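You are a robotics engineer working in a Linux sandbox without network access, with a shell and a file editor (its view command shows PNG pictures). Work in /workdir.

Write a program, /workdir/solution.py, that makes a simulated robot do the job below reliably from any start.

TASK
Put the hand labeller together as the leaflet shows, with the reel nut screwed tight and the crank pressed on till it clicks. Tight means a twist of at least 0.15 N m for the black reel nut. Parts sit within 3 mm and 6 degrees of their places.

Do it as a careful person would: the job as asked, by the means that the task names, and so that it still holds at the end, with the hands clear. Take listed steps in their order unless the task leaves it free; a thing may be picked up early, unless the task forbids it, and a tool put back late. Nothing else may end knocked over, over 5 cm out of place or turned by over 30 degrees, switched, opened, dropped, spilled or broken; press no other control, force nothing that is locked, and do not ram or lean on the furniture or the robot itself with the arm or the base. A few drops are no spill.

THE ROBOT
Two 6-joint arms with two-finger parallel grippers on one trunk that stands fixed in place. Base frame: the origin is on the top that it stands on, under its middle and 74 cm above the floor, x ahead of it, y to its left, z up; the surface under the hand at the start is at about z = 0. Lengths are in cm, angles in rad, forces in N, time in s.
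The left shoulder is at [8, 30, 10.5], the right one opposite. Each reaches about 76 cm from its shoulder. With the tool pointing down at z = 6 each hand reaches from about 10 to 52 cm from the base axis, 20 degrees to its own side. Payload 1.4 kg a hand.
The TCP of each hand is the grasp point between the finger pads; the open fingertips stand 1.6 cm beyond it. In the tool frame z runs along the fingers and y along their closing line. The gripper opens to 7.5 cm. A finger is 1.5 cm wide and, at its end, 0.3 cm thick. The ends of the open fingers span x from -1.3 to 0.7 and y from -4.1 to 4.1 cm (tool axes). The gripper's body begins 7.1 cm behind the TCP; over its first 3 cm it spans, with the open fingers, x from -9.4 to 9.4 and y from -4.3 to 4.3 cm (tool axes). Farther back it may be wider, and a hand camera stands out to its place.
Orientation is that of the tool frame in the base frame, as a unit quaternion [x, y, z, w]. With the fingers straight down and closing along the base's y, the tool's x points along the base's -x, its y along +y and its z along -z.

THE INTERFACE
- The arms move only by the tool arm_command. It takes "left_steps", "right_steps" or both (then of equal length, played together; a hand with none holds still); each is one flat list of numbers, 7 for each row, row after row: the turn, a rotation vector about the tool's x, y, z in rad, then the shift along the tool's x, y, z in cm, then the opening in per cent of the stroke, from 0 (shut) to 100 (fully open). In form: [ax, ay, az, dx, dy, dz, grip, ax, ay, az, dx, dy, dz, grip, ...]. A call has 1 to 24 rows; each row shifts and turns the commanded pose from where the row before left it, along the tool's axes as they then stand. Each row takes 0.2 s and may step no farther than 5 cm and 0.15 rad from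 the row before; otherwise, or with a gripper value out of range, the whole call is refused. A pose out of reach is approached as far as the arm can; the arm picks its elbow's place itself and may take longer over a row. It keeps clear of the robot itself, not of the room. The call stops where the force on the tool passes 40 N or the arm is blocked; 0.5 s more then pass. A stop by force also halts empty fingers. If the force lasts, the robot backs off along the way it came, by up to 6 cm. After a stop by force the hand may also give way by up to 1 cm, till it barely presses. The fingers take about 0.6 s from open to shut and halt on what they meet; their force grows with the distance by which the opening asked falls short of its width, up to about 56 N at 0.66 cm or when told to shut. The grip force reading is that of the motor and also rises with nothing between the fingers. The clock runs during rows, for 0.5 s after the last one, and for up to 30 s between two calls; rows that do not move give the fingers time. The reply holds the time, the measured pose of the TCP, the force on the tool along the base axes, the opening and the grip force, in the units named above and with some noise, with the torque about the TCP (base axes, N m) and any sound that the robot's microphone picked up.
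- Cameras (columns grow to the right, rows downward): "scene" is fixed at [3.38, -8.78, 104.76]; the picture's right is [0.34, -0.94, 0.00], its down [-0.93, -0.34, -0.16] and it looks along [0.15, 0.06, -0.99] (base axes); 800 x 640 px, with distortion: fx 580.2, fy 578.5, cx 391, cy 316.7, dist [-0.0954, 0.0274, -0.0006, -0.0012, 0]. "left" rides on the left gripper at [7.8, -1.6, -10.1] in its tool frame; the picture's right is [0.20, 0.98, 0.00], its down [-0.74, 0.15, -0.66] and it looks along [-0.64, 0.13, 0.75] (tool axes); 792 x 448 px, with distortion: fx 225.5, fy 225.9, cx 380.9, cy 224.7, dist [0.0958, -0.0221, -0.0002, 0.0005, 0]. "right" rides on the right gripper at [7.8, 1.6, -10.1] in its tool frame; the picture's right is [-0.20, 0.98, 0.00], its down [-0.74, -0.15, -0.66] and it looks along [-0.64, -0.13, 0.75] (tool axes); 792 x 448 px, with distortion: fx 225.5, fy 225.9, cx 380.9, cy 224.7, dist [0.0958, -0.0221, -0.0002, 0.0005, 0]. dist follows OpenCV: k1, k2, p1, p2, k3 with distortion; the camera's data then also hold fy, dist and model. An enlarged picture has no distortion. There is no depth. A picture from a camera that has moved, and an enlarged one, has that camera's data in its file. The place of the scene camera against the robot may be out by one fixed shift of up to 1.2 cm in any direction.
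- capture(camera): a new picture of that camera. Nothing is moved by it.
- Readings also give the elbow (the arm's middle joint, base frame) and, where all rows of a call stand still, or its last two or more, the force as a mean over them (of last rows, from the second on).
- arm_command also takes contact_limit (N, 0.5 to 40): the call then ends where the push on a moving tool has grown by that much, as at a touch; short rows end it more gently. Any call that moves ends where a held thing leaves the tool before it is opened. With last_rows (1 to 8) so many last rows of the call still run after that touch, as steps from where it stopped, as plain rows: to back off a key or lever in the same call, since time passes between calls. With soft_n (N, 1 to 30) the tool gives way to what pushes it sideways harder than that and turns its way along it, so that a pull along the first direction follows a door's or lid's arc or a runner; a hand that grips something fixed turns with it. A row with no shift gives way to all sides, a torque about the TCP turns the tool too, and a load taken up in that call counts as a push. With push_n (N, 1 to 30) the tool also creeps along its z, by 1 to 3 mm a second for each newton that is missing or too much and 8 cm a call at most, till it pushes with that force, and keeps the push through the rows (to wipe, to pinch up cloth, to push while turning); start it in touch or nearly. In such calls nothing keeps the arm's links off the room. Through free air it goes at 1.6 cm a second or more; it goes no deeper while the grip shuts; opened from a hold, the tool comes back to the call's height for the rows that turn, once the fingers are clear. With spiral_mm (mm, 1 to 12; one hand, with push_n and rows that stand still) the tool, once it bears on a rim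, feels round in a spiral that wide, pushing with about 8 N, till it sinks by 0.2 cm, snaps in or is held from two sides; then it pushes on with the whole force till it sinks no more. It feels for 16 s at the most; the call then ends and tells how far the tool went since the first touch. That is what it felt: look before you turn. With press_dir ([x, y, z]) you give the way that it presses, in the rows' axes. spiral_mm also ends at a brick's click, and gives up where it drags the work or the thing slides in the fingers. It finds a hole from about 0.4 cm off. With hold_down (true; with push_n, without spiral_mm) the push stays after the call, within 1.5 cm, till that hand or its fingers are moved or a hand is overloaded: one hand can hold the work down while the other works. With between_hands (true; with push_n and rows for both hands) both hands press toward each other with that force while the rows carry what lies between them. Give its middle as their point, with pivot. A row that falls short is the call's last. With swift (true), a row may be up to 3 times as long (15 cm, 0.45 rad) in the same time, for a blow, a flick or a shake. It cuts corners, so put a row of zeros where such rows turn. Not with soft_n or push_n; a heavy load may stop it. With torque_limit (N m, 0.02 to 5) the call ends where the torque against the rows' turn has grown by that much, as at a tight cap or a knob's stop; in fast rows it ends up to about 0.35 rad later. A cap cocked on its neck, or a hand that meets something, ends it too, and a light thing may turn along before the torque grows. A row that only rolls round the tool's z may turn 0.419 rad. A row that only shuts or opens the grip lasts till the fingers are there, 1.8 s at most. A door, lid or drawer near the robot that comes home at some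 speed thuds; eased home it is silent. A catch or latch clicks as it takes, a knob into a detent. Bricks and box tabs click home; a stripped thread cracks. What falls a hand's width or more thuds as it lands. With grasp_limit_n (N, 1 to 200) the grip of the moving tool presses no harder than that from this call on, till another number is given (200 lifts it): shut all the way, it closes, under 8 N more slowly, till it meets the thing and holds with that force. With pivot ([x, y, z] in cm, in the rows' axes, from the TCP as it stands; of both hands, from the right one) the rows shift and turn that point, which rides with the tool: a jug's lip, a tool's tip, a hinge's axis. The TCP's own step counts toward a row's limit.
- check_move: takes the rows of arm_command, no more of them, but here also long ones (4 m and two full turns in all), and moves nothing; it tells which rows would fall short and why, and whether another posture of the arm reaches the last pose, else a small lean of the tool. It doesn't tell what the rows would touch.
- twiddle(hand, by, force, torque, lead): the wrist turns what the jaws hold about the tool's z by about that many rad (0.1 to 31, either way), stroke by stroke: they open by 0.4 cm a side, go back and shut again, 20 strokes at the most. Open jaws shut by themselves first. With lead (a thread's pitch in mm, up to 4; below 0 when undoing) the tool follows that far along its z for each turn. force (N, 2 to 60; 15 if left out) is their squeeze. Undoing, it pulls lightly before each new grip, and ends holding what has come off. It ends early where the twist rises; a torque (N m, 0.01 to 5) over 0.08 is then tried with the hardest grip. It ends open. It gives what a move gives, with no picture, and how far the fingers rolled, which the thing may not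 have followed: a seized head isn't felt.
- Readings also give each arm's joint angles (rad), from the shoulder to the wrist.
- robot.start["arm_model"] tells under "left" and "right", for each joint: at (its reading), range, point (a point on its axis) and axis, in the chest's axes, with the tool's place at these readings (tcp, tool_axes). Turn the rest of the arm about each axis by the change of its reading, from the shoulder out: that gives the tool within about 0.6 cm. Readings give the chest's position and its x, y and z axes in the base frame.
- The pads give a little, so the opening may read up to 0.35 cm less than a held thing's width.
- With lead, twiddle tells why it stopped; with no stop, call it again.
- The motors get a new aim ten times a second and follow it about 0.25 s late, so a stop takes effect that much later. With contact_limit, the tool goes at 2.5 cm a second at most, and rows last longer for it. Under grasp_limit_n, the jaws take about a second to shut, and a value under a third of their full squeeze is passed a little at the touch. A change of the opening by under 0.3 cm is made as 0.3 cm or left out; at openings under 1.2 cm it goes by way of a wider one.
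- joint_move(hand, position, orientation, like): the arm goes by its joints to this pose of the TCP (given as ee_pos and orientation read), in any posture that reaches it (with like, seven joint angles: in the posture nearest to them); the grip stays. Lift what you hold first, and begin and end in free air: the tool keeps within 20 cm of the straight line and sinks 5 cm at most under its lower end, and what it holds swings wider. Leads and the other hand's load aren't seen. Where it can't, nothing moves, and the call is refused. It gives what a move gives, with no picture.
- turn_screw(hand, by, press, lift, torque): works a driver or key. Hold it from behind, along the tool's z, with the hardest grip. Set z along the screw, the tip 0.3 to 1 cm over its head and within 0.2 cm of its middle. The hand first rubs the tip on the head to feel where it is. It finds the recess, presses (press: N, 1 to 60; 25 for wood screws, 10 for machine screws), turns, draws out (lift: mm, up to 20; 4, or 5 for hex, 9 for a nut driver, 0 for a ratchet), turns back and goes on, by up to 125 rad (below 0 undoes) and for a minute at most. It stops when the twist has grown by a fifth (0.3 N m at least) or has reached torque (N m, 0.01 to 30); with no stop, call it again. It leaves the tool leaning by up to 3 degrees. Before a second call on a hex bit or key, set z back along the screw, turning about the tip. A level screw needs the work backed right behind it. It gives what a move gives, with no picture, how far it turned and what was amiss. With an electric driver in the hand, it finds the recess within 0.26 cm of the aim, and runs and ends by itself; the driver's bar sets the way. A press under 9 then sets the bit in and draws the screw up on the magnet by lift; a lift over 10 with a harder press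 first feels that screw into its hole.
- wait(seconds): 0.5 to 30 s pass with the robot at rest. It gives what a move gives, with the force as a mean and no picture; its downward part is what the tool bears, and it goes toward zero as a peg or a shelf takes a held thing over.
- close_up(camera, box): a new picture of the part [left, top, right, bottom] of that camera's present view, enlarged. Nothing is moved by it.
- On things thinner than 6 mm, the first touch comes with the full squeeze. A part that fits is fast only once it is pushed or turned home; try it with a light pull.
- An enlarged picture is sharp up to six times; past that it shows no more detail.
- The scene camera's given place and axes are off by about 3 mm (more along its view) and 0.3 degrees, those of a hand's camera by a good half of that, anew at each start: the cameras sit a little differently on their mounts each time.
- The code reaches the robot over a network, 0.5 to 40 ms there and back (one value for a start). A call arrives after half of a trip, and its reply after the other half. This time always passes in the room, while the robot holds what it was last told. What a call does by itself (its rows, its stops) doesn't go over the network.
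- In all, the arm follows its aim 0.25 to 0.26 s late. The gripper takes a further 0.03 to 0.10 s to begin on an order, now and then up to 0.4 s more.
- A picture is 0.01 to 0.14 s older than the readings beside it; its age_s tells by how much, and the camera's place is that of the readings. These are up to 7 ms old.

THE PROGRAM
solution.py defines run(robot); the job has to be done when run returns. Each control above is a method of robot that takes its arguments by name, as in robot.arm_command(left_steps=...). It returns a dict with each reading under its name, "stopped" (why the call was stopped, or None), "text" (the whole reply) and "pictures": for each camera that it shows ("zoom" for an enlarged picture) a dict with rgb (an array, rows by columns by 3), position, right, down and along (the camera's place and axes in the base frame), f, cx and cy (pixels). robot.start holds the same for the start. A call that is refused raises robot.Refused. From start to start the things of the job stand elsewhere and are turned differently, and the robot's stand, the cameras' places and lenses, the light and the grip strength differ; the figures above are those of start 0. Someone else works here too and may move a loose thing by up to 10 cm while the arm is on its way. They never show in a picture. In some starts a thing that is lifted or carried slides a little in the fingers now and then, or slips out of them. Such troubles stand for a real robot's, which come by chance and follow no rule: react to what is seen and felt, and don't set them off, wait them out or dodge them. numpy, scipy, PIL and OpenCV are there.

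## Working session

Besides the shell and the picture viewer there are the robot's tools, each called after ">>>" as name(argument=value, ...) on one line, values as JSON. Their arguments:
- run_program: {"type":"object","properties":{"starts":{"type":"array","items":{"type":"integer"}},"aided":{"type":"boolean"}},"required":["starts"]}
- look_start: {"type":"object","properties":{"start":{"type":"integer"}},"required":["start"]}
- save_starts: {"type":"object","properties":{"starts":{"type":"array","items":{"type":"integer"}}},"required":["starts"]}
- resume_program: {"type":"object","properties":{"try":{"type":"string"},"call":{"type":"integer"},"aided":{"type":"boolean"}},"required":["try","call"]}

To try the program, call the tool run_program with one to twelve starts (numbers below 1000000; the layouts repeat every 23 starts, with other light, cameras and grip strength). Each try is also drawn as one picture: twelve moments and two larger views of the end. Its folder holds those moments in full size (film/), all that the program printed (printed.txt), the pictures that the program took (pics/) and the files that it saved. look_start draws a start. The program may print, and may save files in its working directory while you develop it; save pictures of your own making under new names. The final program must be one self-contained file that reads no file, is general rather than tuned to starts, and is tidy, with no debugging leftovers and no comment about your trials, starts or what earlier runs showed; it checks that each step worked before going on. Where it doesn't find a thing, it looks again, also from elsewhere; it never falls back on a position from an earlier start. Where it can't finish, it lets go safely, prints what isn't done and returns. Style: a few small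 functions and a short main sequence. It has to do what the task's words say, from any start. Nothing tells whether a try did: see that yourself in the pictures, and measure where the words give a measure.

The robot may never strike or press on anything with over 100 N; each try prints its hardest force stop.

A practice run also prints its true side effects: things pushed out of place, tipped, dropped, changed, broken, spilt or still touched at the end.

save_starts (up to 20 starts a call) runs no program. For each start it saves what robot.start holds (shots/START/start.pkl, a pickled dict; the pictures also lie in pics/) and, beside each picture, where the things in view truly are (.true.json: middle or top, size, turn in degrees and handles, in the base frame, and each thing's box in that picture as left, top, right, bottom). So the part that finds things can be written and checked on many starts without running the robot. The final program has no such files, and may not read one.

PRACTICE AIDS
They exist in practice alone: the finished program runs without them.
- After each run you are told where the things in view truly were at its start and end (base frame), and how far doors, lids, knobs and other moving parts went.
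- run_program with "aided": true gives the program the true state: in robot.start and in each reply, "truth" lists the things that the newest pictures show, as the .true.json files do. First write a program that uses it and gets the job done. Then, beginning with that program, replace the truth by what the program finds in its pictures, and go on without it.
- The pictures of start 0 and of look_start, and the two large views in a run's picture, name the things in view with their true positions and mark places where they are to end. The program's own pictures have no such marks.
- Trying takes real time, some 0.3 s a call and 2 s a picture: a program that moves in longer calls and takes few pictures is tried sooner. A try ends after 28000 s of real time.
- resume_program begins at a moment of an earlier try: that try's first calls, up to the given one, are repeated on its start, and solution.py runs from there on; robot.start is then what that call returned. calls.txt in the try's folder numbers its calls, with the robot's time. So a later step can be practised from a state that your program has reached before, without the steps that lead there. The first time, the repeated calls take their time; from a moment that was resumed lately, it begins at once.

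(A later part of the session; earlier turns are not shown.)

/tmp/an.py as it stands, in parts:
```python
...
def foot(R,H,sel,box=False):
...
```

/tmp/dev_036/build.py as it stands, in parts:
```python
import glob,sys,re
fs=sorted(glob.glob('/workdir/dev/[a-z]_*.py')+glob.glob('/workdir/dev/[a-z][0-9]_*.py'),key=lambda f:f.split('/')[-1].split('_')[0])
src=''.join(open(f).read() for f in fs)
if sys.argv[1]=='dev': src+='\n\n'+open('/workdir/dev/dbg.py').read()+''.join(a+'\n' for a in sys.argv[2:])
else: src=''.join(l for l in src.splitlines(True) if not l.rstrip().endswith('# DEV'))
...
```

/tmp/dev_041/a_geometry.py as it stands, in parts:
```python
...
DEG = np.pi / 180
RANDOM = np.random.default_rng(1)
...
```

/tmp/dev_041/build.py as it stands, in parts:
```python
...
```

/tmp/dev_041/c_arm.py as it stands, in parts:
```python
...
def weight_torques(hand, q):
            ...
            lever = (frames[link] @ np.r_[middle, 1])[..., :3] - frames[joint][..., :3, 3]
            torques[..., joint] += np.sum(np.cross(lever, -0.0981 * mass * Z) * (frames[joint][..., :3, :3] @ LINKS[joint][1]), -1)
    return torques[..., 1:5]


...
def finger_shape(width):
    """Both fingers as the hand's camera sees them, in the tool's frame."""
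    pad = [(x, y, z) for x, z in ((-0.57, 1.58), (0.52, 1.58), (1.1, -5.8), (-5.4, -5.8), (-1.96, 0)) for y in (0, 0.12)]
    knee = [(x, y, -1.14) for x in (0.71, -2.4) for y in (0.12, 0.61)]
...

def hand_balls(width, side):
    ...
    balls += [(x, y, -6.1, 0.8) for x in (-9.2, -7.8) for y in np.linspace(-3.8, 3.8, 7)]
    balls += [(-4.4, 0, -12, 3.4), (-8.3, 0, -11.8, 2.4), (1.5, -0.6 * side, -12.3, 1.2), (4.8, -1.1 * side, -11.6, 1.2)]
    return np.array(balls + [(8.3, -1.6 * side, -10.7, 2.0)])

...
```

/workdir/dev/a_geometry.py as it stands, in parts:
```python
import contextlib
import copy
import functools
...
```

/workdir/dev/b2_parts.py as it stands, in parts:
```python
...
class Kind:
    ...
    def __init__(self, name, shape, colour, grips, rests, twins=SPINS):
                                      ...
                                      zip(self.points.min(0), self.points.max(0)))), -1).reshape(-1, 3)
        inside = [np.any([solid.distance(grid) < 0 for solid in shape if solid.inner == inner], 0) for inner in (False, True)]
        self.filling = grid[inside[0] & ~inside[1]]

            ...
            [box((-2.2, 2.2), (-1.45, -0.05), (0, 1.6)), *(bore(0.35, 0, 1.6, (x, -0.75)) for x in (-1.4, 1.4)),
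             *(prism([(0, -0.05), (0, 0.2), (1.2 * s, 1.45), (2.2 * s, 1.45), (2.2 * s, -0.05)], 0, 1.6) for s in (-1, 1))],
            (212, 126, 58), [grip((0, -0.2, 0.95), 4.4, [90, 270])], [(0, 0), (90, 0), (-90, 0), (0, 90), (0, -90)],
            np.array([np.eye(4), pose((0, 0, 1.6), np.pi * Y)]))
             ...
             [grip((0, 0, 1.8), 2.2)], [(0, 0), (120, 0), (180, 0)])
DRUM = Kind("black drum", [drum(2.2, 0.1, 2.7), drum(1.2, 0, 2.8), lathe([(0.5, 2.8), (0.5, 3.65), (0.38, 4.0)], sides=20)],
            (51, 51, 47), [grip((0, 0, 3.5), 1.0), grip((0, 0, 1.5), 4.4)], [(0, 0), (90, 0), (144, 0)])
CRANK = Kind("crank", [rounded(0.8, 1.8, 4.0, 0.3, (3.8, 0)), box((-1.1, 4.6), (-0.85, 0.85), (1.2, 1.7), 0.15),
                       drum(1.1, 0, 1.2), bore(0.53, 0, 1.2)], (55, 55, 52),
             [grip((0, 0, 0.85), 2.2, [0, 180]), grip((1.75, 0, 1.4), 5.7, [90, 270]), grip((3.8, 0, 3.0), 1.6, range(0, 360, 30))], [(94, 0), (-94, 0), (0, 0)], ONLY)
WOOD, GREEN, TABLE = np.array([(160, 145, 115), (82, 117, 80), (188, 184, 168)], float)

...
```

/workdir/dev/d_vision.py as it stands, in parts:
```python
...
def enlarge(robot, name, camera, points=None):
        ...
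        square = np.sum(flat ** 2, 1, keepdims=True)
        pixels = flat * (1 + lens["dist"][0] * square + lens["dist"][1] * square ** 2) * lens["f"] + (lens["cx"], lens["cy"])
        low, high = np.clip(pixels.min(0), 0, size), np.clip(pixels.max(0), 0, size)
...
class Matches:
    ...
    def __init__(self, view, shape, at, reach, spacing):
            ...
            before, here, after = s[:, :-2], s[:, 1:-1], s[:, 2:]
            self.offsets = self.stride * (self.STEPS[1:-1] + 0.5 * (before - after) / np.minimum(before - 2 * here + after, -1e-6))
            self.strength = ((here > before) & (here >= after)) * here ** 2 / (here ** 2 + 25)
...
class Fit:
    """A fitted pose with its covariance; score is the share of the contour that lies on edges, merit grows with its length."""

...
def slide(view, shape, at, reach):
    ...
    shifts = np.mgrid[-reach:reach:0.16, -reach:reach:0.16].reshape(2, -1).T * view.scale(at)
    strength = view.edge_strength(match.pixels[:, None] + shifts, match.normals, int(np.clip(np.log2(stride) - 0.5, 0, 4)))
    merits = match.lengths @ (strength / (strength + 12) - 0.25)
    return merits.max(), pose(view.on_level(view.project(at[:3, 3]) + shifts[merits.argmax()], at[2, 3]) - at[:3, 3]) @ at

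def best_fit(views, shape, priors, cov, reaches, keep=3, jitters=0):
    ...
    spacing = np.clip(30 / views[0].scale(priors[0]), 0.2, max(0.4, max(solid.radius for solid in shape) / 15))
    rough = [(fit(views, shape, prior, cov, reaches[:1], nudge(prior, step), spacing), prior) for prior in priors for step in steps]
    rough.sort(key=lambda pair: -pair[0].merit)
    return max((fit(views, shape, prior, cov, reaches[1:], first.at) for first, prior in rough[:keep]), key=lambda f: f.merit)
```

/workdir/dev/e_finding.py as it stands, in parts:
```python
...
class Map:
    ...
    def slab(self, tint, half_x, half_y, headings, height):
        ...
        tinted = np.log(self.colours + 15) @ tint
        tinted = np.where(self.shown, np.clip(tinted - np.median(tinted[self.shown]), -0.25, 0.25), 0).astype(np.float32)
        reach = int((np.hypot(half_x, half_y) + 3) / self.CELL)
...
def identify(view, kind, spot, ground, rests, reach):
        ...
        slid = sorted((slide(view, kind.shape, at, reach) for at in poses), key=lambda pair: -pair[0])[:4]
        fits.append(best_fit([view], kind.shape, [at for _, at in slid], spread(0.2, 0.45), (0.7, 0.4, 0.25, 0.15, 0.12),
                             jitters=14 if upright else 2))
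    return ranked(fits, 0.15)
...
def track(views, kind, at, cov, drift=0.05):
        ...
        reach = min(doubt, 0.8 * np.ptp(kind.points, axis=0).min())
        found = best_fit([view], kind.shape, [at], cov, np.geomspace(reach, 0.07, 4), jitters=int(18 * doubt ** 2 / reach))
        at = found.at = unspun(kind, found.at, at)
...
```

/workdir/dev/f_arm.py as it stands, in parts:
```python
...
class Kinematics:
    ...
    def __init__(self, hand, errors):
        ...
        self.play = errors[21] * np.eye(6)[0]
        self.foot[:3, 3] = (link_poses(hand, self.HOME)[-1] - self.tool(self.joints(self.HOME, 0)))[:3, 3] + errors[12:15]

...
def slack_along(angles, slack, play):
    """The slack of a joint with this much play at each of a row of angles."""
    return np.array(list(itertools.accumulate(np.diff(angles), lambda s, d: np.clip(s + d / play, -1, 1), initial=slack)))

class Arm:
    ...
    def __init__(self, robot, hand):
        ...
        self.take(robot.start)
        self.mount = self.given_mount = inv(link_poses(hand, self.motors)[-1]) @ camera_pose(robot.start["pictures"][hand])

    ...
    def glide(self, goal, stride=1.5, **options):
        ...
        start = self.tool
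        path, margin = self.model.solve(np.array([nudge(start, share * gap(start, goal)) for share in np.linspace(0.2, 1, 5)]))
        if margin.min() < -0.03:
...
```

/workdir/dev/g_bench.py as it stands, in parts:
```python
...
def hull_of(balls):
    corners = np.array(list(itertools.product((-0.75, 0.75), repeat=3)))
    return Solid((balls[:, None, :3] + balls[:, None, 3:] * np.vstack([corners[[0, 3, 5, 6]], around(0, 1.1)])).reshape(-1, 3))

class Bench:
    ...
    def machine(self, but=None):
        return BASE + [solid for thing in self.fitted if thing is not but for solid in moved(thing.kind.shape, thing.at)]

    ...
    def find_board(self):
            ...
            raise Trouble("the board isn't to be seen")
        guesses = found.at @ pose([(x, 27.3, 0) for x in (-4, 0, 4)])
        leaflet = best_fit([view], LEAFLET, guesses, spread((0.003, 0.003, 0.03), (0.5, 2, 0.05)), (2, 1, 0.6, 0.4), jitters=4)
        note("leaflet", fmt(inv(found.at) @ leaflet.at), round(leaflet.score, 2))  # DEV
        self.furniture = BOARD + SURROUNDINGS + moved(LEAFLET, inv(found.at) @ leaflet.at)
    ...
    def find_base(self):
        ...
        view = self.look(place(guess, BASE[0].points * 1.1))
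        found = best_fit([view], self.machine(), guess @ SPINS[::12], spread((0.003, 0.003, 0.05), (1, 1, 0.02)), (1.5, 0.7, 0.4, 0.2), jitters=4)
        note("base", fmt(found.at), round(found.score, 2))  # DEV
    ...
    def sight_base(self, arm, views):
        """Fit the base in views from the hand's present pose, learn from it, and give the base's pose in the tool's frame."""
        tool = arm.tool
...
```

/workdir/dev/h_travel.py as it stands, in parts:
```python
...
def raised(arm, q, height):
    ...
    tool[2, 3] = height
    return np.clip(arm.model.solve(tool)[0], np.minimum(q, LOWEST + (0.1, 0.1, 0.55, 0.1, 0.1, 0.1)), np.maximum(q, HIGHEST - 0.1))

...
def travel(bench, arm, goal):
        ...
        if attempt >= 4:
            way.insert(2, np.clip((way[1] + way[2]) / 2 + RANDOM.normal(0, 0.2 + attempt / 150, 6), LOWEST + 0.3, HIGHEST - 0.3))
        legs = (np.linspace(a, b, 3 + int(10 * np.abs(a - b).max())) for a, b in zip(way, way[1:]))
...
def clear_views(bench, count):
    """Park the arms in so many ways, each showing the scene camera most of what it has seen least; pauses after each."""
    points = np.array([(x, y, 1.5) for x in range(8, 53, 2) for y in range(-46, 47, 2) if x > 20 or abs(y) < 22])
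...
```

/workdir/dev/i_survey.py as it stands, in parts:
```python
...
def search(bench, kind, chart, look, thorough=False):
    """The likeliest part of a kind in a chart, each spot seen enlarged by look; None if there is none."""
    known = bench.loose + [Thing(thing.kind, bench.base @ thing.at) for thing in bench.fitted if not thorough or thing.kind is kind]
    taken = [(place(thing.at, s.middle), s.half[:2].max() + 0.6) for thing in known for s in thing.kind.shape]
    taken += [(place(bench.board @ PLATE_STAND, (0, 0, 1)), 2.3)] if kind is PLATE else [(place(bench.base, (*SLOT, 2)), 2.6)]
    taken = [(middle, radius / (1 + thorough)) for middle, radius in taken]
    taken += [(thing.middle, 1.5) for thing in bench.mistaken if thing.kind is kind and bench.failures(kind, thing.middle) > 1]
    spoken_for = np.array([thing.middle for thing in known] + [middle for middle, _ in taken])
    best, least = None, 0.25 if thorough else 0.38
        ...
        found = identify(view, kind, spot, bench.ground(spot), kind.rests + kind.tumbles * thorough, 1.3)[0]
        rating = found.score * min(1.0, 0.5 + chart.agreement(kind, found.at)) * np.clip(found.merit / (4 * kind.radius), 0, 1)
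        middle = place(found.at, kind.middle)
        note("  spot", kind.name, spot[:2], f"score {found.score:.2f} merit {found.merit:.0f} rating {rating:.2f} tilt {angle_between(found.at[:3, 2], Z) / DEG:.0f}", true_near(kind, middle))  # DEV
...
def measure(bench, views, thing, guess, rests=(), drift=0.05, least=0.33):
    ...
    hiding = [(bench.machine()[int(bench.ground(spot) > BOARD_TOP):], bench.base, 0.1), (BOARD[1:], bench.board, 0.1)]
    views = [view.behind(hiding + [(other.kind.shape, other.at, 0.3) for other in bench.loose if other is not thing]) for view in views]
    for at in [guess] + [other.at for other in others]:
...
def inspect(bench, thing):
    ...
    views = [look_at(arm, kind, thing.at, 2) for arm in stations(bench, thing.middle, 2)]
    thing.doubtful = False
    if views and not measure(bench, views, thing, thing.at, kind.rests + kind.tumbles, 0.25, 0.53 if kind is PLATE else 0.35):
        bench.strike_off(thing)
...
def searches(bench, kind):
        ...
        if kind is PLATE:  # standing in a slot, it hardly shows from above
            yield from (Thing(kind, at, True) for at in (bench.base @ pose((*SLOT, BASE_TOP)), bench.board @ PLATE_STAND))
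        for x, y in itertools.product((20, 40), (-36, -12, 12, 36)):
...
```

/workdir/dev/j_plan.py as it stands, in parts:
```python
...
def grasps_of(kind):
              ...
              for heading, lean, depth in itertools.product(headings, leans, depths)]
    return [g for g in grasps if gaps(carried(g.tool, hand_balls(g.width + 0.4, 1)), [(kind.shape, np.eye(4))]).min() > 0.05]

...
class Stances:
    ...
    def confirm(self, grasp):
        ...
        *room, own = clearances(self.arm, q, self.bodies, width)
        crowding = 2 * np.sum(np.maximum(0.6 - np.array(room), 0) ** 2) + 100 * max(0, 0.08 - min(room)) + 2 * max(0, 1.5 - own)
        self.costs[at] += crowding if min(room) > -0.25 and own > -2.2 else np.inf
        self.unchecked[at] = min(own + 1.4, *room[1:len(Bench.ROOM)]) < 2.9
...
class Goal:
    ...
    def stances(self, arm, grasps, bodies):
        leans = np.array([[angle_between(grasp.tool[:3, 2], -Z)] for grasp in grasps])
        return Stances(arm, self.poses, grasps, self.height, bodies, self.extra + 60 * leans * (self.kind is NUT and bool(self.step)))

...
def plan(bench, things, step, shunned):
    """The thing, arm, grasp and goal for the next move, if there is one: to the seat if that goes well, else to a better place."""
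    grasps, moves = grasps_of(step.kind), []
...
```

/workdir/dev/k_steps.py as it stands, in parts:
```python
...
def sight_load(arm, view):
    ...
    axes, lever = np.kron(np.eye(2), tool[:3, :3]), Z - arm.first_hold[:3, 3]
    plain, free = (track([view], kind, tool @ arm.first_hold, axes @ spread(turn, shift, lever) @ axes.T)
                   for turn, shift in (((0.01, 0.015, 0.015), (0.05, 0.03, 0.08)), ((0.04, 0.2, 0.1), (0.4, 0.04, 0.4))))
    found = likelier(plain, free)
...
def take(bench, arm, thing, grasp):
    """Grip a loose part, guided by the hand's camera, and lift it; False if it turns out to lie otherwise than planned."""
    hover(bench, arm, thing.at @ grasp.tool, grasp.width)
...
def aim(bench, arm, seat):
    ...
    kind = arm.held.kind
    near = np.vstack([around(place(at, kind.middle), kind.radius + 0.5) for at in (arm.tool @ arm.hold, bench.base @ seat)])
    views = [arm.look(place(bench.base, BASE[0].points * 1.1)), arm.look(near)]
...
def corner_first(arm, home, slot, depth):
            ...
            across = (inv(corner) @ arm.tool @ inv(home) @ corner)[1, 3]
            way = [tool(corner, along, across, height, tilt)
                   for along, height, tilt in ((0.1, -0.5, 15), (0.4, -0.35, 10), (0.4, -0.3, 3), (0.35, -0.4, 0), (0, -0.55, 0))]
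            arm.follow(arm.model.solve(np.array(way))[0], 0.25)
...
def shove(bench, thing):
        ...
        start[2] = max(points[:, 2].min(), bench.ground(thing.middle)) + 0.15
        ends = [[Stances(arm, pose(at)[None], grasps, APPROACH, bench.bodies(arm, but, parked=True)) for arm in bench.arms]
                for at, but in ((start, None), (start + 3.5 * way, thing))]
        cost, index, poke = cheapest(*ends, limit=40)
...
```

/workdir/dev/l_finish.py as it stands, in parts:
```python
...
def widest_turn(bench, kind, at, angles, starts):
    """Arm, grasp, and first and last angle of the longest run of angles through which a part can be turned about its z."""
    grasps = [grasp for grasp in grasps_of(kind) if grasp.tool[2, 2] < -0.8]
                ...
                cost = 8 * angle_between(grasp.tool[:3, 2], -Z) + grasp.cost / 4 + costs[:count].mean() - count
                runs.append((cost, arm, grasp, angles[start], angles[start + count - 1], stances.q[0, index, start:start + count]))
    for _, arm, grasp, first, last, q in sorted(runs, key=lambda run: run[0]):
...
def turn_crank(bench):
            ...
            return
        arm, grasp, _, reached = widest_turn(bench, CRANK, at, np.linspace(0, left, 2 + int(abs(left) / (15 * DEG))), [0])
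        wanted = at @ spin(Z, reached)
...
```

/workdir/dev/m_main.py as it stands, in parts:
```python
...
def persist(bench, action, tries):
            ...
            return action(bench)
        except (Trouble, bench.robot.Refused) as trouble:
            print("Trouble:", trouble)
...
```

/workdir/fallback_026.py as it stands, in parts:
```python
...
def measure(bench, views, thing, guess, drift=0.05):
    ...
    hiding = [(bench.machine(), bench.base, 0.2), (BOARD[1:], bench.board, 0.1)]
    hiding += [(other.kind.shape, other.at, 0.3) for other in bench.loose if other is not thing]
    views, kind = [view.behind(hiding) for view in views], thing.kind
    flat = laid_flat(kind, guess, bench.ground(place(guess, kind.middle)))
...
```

```bash
cd /workdir; cp solution.py /tmp/before_wrap.py; python3 - <<'E'
exec(open('dev/ed.py').read())
sub('a_geometry.py','import contextlib\n','''"""Put the hand labeller together as its leaflet shows.

The scene camera finds the board, the base and the loose parts by their colours and outlines. Each hand's camera
then measures the part, its hold between the fingers and the base, from which the soft arms' errors are learnt.
Every step is checked by sight, touch or sound, and is tried again from a fresh look if it fails.
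"""
import contextlib
''')
f='b2_parts.py'
sub(f,'''             [grip((0, 0, 0.85), 2.2, [0, 180]), grip((1.75, 0, 1.4), 5.7, [90, 270]), grip((3.8, 0, 3.0), 1.6, range(0, 360, 30))], [(94, 0), (-94, 0), (0, 0)], ONLY)''',
'''             [grip((0, 0, 0.85), 2.2, [0, 180]), grip((1.75, 0, 1.4), 5.7, [90, 270]),
              grip((3.8, 0, 3.0), 1.6, range(0, 360, 30))], [(94, 0), (-94, 0), (0, 0)], ONLY)''')
sub(f,'''        inside = [np.any([solid.distance(grid) < 0 for solid in shape if solid.inner == inner], 0) for inner in (False, True)]
        self.filling = grid[inside[0] & ~inside[1]]''','''        body, bores = (np.any([s.distance(grid) < 0 for s in shape if s.inner == inner], 0) for inner in (False, True))
        self.filling = grid[body & ~bores]''')
sub(f,'''DRUM = Kind("black drum", [drum(2.2, 0.1, 2.7), drum(1.2, 0, 2.8), lathe([(0.5, 2.8), (0.5, 3.65), (0.38, 4.0)], sides=20)],''',
'''DRUM = Kind("black drum",
            [drum(2.2, 0.1, 2.7), drum(1.2, 0, 2.8), lathe([(0.5, 2.8), (0.5, 3.65), (0.38, 4.0)], sides=20)],''')
sub(f,'''             *(prism([(0, -0.05), (0, 0.2), (1.2 * s, 1.45), (2.2 * s, 1.45), (2.2 * s, -0.05)], 0, 1.6) for s in (-1, 1))],''',
'''             *(prism([(0, -0.05), (0, 0.2), (1.2 * s, 1.45), (2.2 * s, 1.45), (2.2 * s, -0.05)], 0, 1.6)
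               for s in (-1, 1))],''')
f='c_arm.py'
sub(f,'''            torques[..., joint] += np.sum(np.cross(lever, -0.0981 * mass * Z) * (frames[joint][..., :3, :3] @ LINKS[joint][1]), -1)''',
'''            axis = frames[joint][..., :3, :3] @ LINKS[joint][1]
            torques[..., joint] += np.sum(np.cross(lever, -0.0981 * mass * Z) * axis, -1)''')
sub(f,'''    pad = [(x, y, z) for x, z in ((-0.57, 1.58), (0.52, 1.58), (1.1, -5.8), (-5.4, -5.8), (-1.96, 0)) for y in (0, 0.12)]''',
'''    outline = (-0.57, 1.58), (0.52, 1.58), (1.1, -5.8), (-5.4, -5.8), (-1.96, 0)
    pad = [(x, y, z) for x, z in outline for y in (0, 0.12)]''')
sub(f,'''    balls += [(-4.4, 0, -12, 3.4), (-8.3, 0, -11.8, 2.4), (1.5, -0.6 * side, -12.3, 1.2), (4.8, -1.1 * side, -11.6, 1.2)]
    return np.array(balls + [(8.3, -1.6 * side, -10.7, 2.0)])''',
'''    camera = [(1.5, -0.6 * side, -12.3, 1.2), (4.8, -1.1 * side, -11.6, 1.2), (8.3, -1.6 * side, -10.7, 2.0)]
    return np.array(balls + [(-4.4, 0, -12, 3.4), (-8.3, 0, -11.8, 2.4)] + camera)''')
f='d_vision.py'
sub(f,'''    rough = [(fit(views, shape, prior, cov, reaches[:1], nudge(prior, step), spacing), prior) for prior in priors for step in steps]''',
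'''    rough = [(fit(views, shape, prior, cov, reaches[:1], nudge(prior, step), spacing), prior)
             for prior in priors for step in steps]''')
sub(f,'''    return max((fit(views, shape, prior, cov, reaches[1:], first.at) for first, prior in rough[:keep]), key=lambda f: f.merit)''',
'''    fine = [fit(views, shape, prior, cov, reaches[1:], first.at) for first, prior in rough[:keep]]
    return max(fine, key=lambda found: found.merit)''')
sub(f,'''            self.offsets = self.stride * (self.STEPS[1:-1] + 0.5 * (before - after) / np.minimum(before - 2 * here + after, -1e-6))''',
'''            peak = 0.5 * (before - after) / np.minimum(before - 2 * here + after, -1e-6)
            self.offsets = self.stride * (self.STEPS[1:-1] + peak)''')
sub(f,'''    """A fitted pose with its covariance; score is the share of the contour that lies on edges, merit grows with its length."""''',
'''    """A pose with its covariance; score is the share of the contour that lies on edges, merit grows with its length."""''')
sub(f,'''        pixels = flat * (1 + lens["dist"][0] * square + lens["dist"][1] * square ** 2) * lens["f"] + (lens["cx"], lens["cy"])''',
'''        stretch = 1 + lens["dist"][0] * square + lens["dist"][1] * square ** 2
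        pixels = flat * stretch * lens["f"] + (lens["cx"], lens["cy"])''')
sub(f,'''    strength = view.edge_strength(match.pixels[:, None] + shifts, match.normals, int(np.clip(np.log2(stride) - 0.5, 0, 4)))''',
'''    level = int(np.clip(np.log2(stride) - 0.5, 0, 4))
    strength = view.edge_strength(match.pixels[:, None] + shifts, match.normals, level)''')
sub(f,'''    return merits.max(), pose(view.on_level(view.project(at[:3, 3]) + shifts[merits.argmax()], at[2, 3]) - at[:3, 3]) @ at''',
'''    best = view.on_level(view.project(at[:3, 3]) + shifts[merits.argmax()], at[2, 3])
    return merits.max(), pose(best - at[:3, 3]) @ at''')
f='e_finding.py'
sub(f,'''        tinted = np.where(self.shown, np.clip(tinted - np.median(tinted[self.shown]), -0.25, 0.25), 0).astype(np.float32)''',
'''        tinted = (self.shown * np.clip(tinted - np.median(tinted[self.shown]), -0.25, 0.25)).astype(np.float32)''')
sub(f,'''        fits.append(best_fit([view], kind.shape, [at for _, at in slid], spread(0.2, 0.45), (0.7, 0.4, 0.25, 0.15, 0.12),
                             jitters=14 if upright else 2))''','''        fits.append(best_fit([view], kind.shape, [at for _, at in slid], spread(0.2, 0.45),
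                             (0.7, 0.4, 0.25, 0.15, 0.12), jitters=14 if upright else 2))''')
sub(f,'''        found = best_fit([view], kind.shape, [at], cov, np.geomspace(reach, 0.07, 4), jitters=int(18 * doubt ** 2 / reach))''',
'''        jitters = int(18 * doubt ** 2 / reach)
        found = best_fit([view], kind.shape, [at], cov, np.geomspace(reach, 0.07, 4), jitters=jitters)''')
f='f_arm.py'
sub(f,'''        self.foot[:3, 3] = (link_poses(hand, self.HOME)[-1] - self.tool(self.joints(self.HOME, 0)))[:3, 3] + errors[12:15]''',
'''        read, true = link_poses(hand, self.HOME)[-1], self.tool(self.joints(self.HOME, 0))
        self.foot[:3, 3] = (read - true)[:3, 3] + errors[12:15]''')
sub(f,'''    return np.array(list(itertools.accumulate(np.diff(angles), lambda s, d: np.clip(s + d / play, -1, 1), initial=slack)))''',
'''    slacks = itertools.accumulate(np.diff(angles), lambda s, step: np.clip(s + step / play, -1, 1), initial=slack)
    return np.array(list(slacks))''')
sub(f,'''        self.mount = self.given_mount = inv(link_poses(hand, self.motors)[-1]) @ camera_pose(robot.start["pictures"][hand])''',
'''        camera = camera_pose(robot.start["pictures"][hand])
        self.mount = self.given_mount = inv(link_poses(hand, self.motors)[-1]) @ camera''')
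sub(f,'''        path, margin = self.model.solve(np.array([nudge(start, share * gap(start, goal)) for share in np.linspace(0.2, 1, 5)]))''',
'''        tools = np.array([nudge(start, share * gap(start, goal)) for share in np.linspace(0.2, 1, 5)])
        path, margin = self.model.solve(tools)''')
f='g_bench.py'
sub(f,'''        found = best_fit([view], self.machine(), guess @ SPINS[::12], spread((0.003, 0.003, 0.05), (1, 1, 0.02)), (1.5, 0.7, 0.4, 0.2), jitters=4)''',
'''        doubt = spread((0.003, 0.003, 0.05), (1, 1, 0.02))
        found = best_fit([view], self.machine(), guess @ SPINS[::12], doubt, (1.5, 0.7, 0.4, 0.2), jitters=4)''')
sub(f,'''        guesses = found.at @ pose([(x, 27.3, 0) for x in (-4, 0, 4)])
        leaflet = best_fit([view], LEAFLET, guesses, spread((0.003, 0.003, 0.03), (0.5, 2, 0.05)), (2, 1, 0.6, 0.4), jitters=4)''',
'''        guesses = found.at @ pose([(x, 27.3, 0) for x in (-4, 0, 4)])
        doubt = spread((0.003, 0.003, 0.03), (0.5, 2, 0.05))
        leaflet = best_fit([view], LEAFLET, guesses, doubt, (2, 1, 0.6, 0.4), jitters=4)''')
sub(f,'''    return Solid((balls[:, None, :3] + balls[:, None, 3:] * np.vstack([corners[[0, 3, 5, 6]], around(0, 1.1)])).reshape(-1, 3))''',
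'''    ways = np.vstack([corners[[0, 3, 5, 6]], around(0, 1.1)])
    return Solid((balls[:, None, :3] + balls[:, None, 3:] * ways).reshape(-1, 3))''')
sub(f,'''        """Fit the base in views from the hand's present pose, learn from it, and give the base's pose in the tool's frame."""''',
'''        """Fit the base in views from where the hand is, learn from it, and give the base's pose in the tool's frame."""''')
sub(f,'''        return BASE + [solid for thing in self.fitted if thing is not but for solid in moved(thing.kind.shape, thing.at)]''',
'''        """The solids of the base and of the parts on it."""
        return BASE + [s for thing in self.fitted if thing is not but for s in moved(thing.kind.shape, thing.at)]''')
f='h_travel.py'
sub(f,'''    return np.clip(arm.model.solve(tool)[0], np.minimum(q, LOWEST + (0.1, 0.1, 0.55, 0.1, 0.1, 0.1)), np.maximum(q, HIGHEST - 0.1))''',
'''    lowest, highest = LOWEST + (0.1, 0.1, 0.55, 0.1, 0.1, 0.1), HIGHEST - 0.1
    return np.clip(arm.model.solve(tool)[0], np.minimum(q, lowest), np.maximum(q, highest))''')
sub(f,'''            way.insert(2, np.clip((way[1] + way[2]) / 2 + RANDOM.normal(0, 0.2 + attempt / 150, 6), LOWEST + 0.3, HIGHEST - 0.3))''',
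'''            detour = (way[1] + way[2]) / 2 + RANDOM.normal(0, 0.2 + attempt / 150, 6)
            way.insert(2, np.clip(detour, LOWEST + 0.3, HIGHEST - 0.3))''')
sub(f,'''    """Park the arms in so many ways, each showing the scene camera most of what it has seen least; pauses after each."""''',
'''    """Park the arms in so many ways, each showing the scene camera what it has seen least; pauses after each."""''')
f='i_survey.py'
sub(f,'''    known = bench.loose + [Thing(thing.kind, bench.base @ thing.at) for thing in bench.fitted if not thorough or thing.kind is kind]''',
'''    known = bench.loose + [Thing(thing.kind, bench.base @ thing.at)
                           for thing in bench.fitted if not thorough or thing.kind is kind]''')
sub(f,'''    taken += [(place(bench.board @ PLATE_STAND, (0, 0, 1)), 2.3)] if kind is PLATE else [(place(bench.base, (*SLOT, 2)), 2.6)]''',
'''    taken.append((place(bench.board @ PLATE_STAND, Z), 2.3) if kind is PLATE else (place(bench.base, (*SLOT, 2)), 2.6))''')
sub(f,'''    taken += [(thing.middle, 1.5) for thing in bench.mistaken if thing.kind is kind and bench.failures(kind, thing.middle) > 1]''',
'''    taken += [(thing.middle, 1.5) for thing in bench.mistaken
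              if thing.kind is kind and bench.failures(kind, thing.middle) > 1]''')
sub(f,'''        rating = found.score * min(1.0, 0.5 + chart.agreement(kind, found.at)) * np.clip(found.merit / (4 * kind.radius), 0, 1)''',
'''        rating = found.score * min(1.0, 0.5 + chart.agreement(kind, found.at))
        rating *= np.clip(found.merit / (4 * kind.radius), 0, 1)''')
sub(f,'''    views = [view.behind(hiding + [(other.kind.shape, other.at, 0.3) for other in bench.loose if other is not thing]) for view in views]''',
'''    hiding += [(other.kind.shape, other.at, 0.3) for other in bench.loose if other is not thing]
    views = [view.behind(hiding) for view in views]''')
sub(f,'''    thing.doubtful = False
    if views and not measure(bench, views, thing, thing.at, kind.rests + kind.tumbles, 0.25, 0.53 if kind is PLATE else 0.35):''',
'''    thing.doubtful, least = False, 0.53 if kind is PLATE else 0.35
    if views and not measure(bench, views, thing, thing.at, kind.rests + kind.tumbles, 0.25, least):''')
sub(f,'''            yield from (Thing(kind, at, True) for at in (bench.base @ pose((*SLOT, BASE_TOP)), bench.board @ PLATE_STAND))''',
'''            yield Thing(kind, bench.base @ pose((*SLOT, BASE_TOP)), doubtful=True)
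            yield Thing(kind, bench.board @ PLATE_STAND, doubtful=True)''')
f='j_plan.py'
sub(f,'''        return Stances(arm, self.poses, grasps, self.height, bodies, self.extra + 60 * leans * (self.kind is NUT and bool(self.step)))''',
'''        upright = 60 * leans if self.step and self.kind is NUT else 0
        return Stances(arm, self.poses, grasps, self.height, bodies, self.extra + upright)''')
sub(f,'''    """The thing, arm, grasp and goal for the next move, if there is one: to the seat if that goes well, else to a better place."""''',
'''    """The thing, arm, grasp and goal of the next move, if any: to the seat if that goes well, else by way of a halt."""''')
sub(f,'''        crowding = 2 * np.sum(np.maximum(0.6 - np.array(room), 0) ** 2) + 100 * max(0, 0.08 - min(room)) + 2 * max(0, 1.5 - own)''',
'''        crowding = 2 * np.sum(np.maximum(0.6 - np.array(room), 0) ** 2)
        crowding += 100 * max(0, 0.08 - min(room)) + 2 * max(0, 1.5 - own)''')
sub(f,'''    return [g for g in grasps if gaps(carried(g.tool, hand_balls(g.width + 0.4, 1)), [(kind.shape, np.eye(4))]).min() > 0.05]''',
'''    body = [(kind.shape, np.eye(4))]
    return [g for g in grasps if gaps(carried(g.tool, hand_balls(g.width + 0.4, 1)), body).min() > 0.05]''')
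f='k_steps.py'
sub(f,'''            way = [tool(corner, along, across, height, tilt)
                   for along, height, tilt in ((0.1, -0.5, 15), (0.4, -0.35, 10), (0.4, -0.3, 3), (0.35, -0.4, 0), (0, -0.55, 0))]''',
'''            righting = (0.1, -0.5, 15), (0.4, -0.35, 10), (0.4, -0.3, 3), (0.35, -0.4, 0), (0, -0.55, 0)
            way = [tool(corner, along, across, height, tilt) for along, height, tilt in righting]''')
sub(f,'''    near = np.vstack([around(place(at, kind.middle), kind.radius + 0.5) for at in (arm.tool @ arm.hold, bench.base @ seat)])''',
'''    middles = [place(at, kind.middle) for at in (arm.tool @ arm.hold, bench.base @ seat)]
    near = np.vstack([around(middle, kind.radius + 0.5) for middle in middles])''')
sub(f,'''    """Grip a loose part, guided by the hand's camera, and lift it; False if it turns out to lie otherwise than planned."""''',
'''    """Grip a loose part, guided by the hand's camera, and lift it; False if it lies otherwise than planned."""''')
sub(f,'''        ends = [[Stances(arm, pose(at)[None], grasps, APPROACH, bench.bodies(arm, but, parked=True)) for arm in bench.arms]
                for at, but in ((start, None), (start + 3.5 * way, thing))]''',
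'''        ends = [[Stances(arm, pose(at)[None], grasps, APPROACH, bench.bodies(arm, but, parked=True))
                 for arm in bench.arms] for at, but in ((start, None), (start + 3.5 * way, thing))]''')
sub(f,'''    plain, free = (track([view], kind, tool @ arm.first_hold, axes @ spread(turn, shift, lever) @ axes.T)
                   for turn, shift in (((0.01, 0.015, 0.015), (0.05, 0.03, 0.08)), ((0.04, 0.2, 0.1), (0.4, 0.04, 0.4))))''',
'''    still, slid = spread((0.01, 0.015, 0.015), (0.05, 0.03, 0.08), lever), spread((0.04, 0.2, 0.1), (0.4, 0.04, 0.4), lever)
    plain, free = (track([view], kind, tool @ arm.first_hold, axes @ doubt @ axes.T) for doubt in (still, slid))'''.replace('''    still, slid = spread((0.01, 0.015, 0.015), (0.05, 0.03, 0.08), lever), spread((0.04, 0.2, 0.1), (0.4, 0.04, 0.4), lever)''','''    still = spread((0.01, 0.015, 0.015), (0.05, 0.03, 0.08), lever)
    slid = spread((0.04, 0.2, 0.1), (0.4, 0.04, 0.4), lever)'''))
f='l_finish.py'
sub(f,'''                runs.append((cost, arm, grasp, angles[start], angles[start + count - 1], stances.q[0, index, start:start + count]))''',
'''                q = stances.q[0, index, start:start + count]
                runs.append((cost, arm, grasp, angles[start], angles[start + count - 1], q))''')
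sub(f,'''    """Arm, grasp, and first and last angle of the longest run of angles through which a part can be turned about its z."""''',
'''    """Arm, grasp, and first and last angle of the longest run of angles through which a part can be turned."""''')
sub(f,'''        arm, grasp, _, reached = widest_turn(bench, CRANK, at, np.linspace(0, left, 2 + int(abs(left) / (15 * DEG))), [0])''',
'''        angles = np.linspace(0, left, 2 + int(abs(left) / (15 * DEG)))
        arm, grasp, _, reached = widest_turn(bench, CRANK, at, angles, [0])''')
sub('m_main.py','except (Trouble, bench.robot.Refused) as trouble','except (Trouble, ValueError, bench.robot.Refused) as trouble')
E
python3 dev/build.py final; awk 'length>120 {print length": "$0}' solution.py; grep -n "least_squares\|median_filter\|copy\.\|re\.search\|contextlib\.\|functools\." solution.py | cut -c1-80; python3 - <<'E'
import ast,re
src=open('/workdir/solution.py').read(); t=ast.parse(src)
names=[n.name for n in ast.walk(t) if isinstance(n,(ast.FunctionDef,ast.ClassDef))]+[x.id for n in t.body if isinstance(n,ast.Assign) for g in n.targets for x in ast.walk(g) if isinstance(x,ast.Name)]
for n in set(names):
    if len(re.findall(r'\b'+n+r'\b',src))<2: print('unused',n)
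attrs=set(re.findall(r'self\.(\w+)',src))
for a in attrs:
    loads=[n for n in ast.walk(t) if isinstance(n,ast.Attribute) and n.attr==a and isinstance(n.ctx,ast.Load)]
    if not loads: print('attr never read',a)
for fn in ast.walk(t):
    if isinstance(fn,ast.FunctionDef):
        st={n.id for n in ast.walk(fn) if isinstance(n,ast.Name) and isinstance(n.ctx,ast.Store)}|{a.arg for a in fn.args.args}
        ld={n.id for n in ast.walk(fn) if isinstance(n,ast.Name) and isinstance(n.ctx,ast.Load)}
        if st-ld-{'_','self'}: print(fn.name,'unused',st-ld-{'_','self'})
import builtins
defined=set(names)|{n.id for n in ast.walk(t) if isinstance(n,ast.Name) and isinstance(n.ctx,ast.Store)}|{a.arg for n in ast.walk(t) if isinstance(n,ast.arguments) for a in n.args+[x for x in (n.kwarg,n.vararg) if x]}|set(dir(builtins))|{(a.asname or a.name) for n in ast.walk(t) if isinstance(n,(ast.Import,ast.ImportFrom)) for a in n.names}|{'trouble'}
print('undefined',{n.id for n in ast.walk(t) if isinstance(n,ast.Name)}-defined)
print(sorted(((f.end_lineno-f.lineno+1,f.name) for f in ast.walk(t) if isinstance(f,ast.FunctionDef)),reverse=True)[:12])
E
```

```text
1899 lines
16:from scipy.ndimage import median_filter
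17:from scipy.optimize import least_squares
407:        view = copy.copy(self)
645:        self.colours /= cv2.resize(median_filter(light[3::6, 3::6], (13, 13,
847:        short = re.search(r"short: row ([\d, ]+)", self.robot.check_move(**s
1355:@functools.cache
1838:        with contextlib.suppress(Trouble):
1883:        yield f"fit the {step.kind.name}", functools.partial(put_on, step=s
1898:    with contextlib.suppress(Trouble):
undefined set()
[(35, 'sight_base'), (29, 'plan'), (28, 'take'), (27, 'insert'), (23, 'search'), (22, 'shove'), (21, 'tighten'), (21, '__init__'), (20, 'press_crank'), (19, 'turn_crank'), (19, 'travel'), (19, 'measure')]
```

```bash
cd /workdir; python3 - <<'E'
exec(open('dev/ed.py').read())
sub('a_geometry.py','from scipy.optimize import least_squares\n','from scipy.optimize import least_squares  # DEV\n')
E
python3 dev/build.py final; cp solution.py fallback_042.py; python3 dev/build.py dev
```

```text
1898 lines
2088 lines
```

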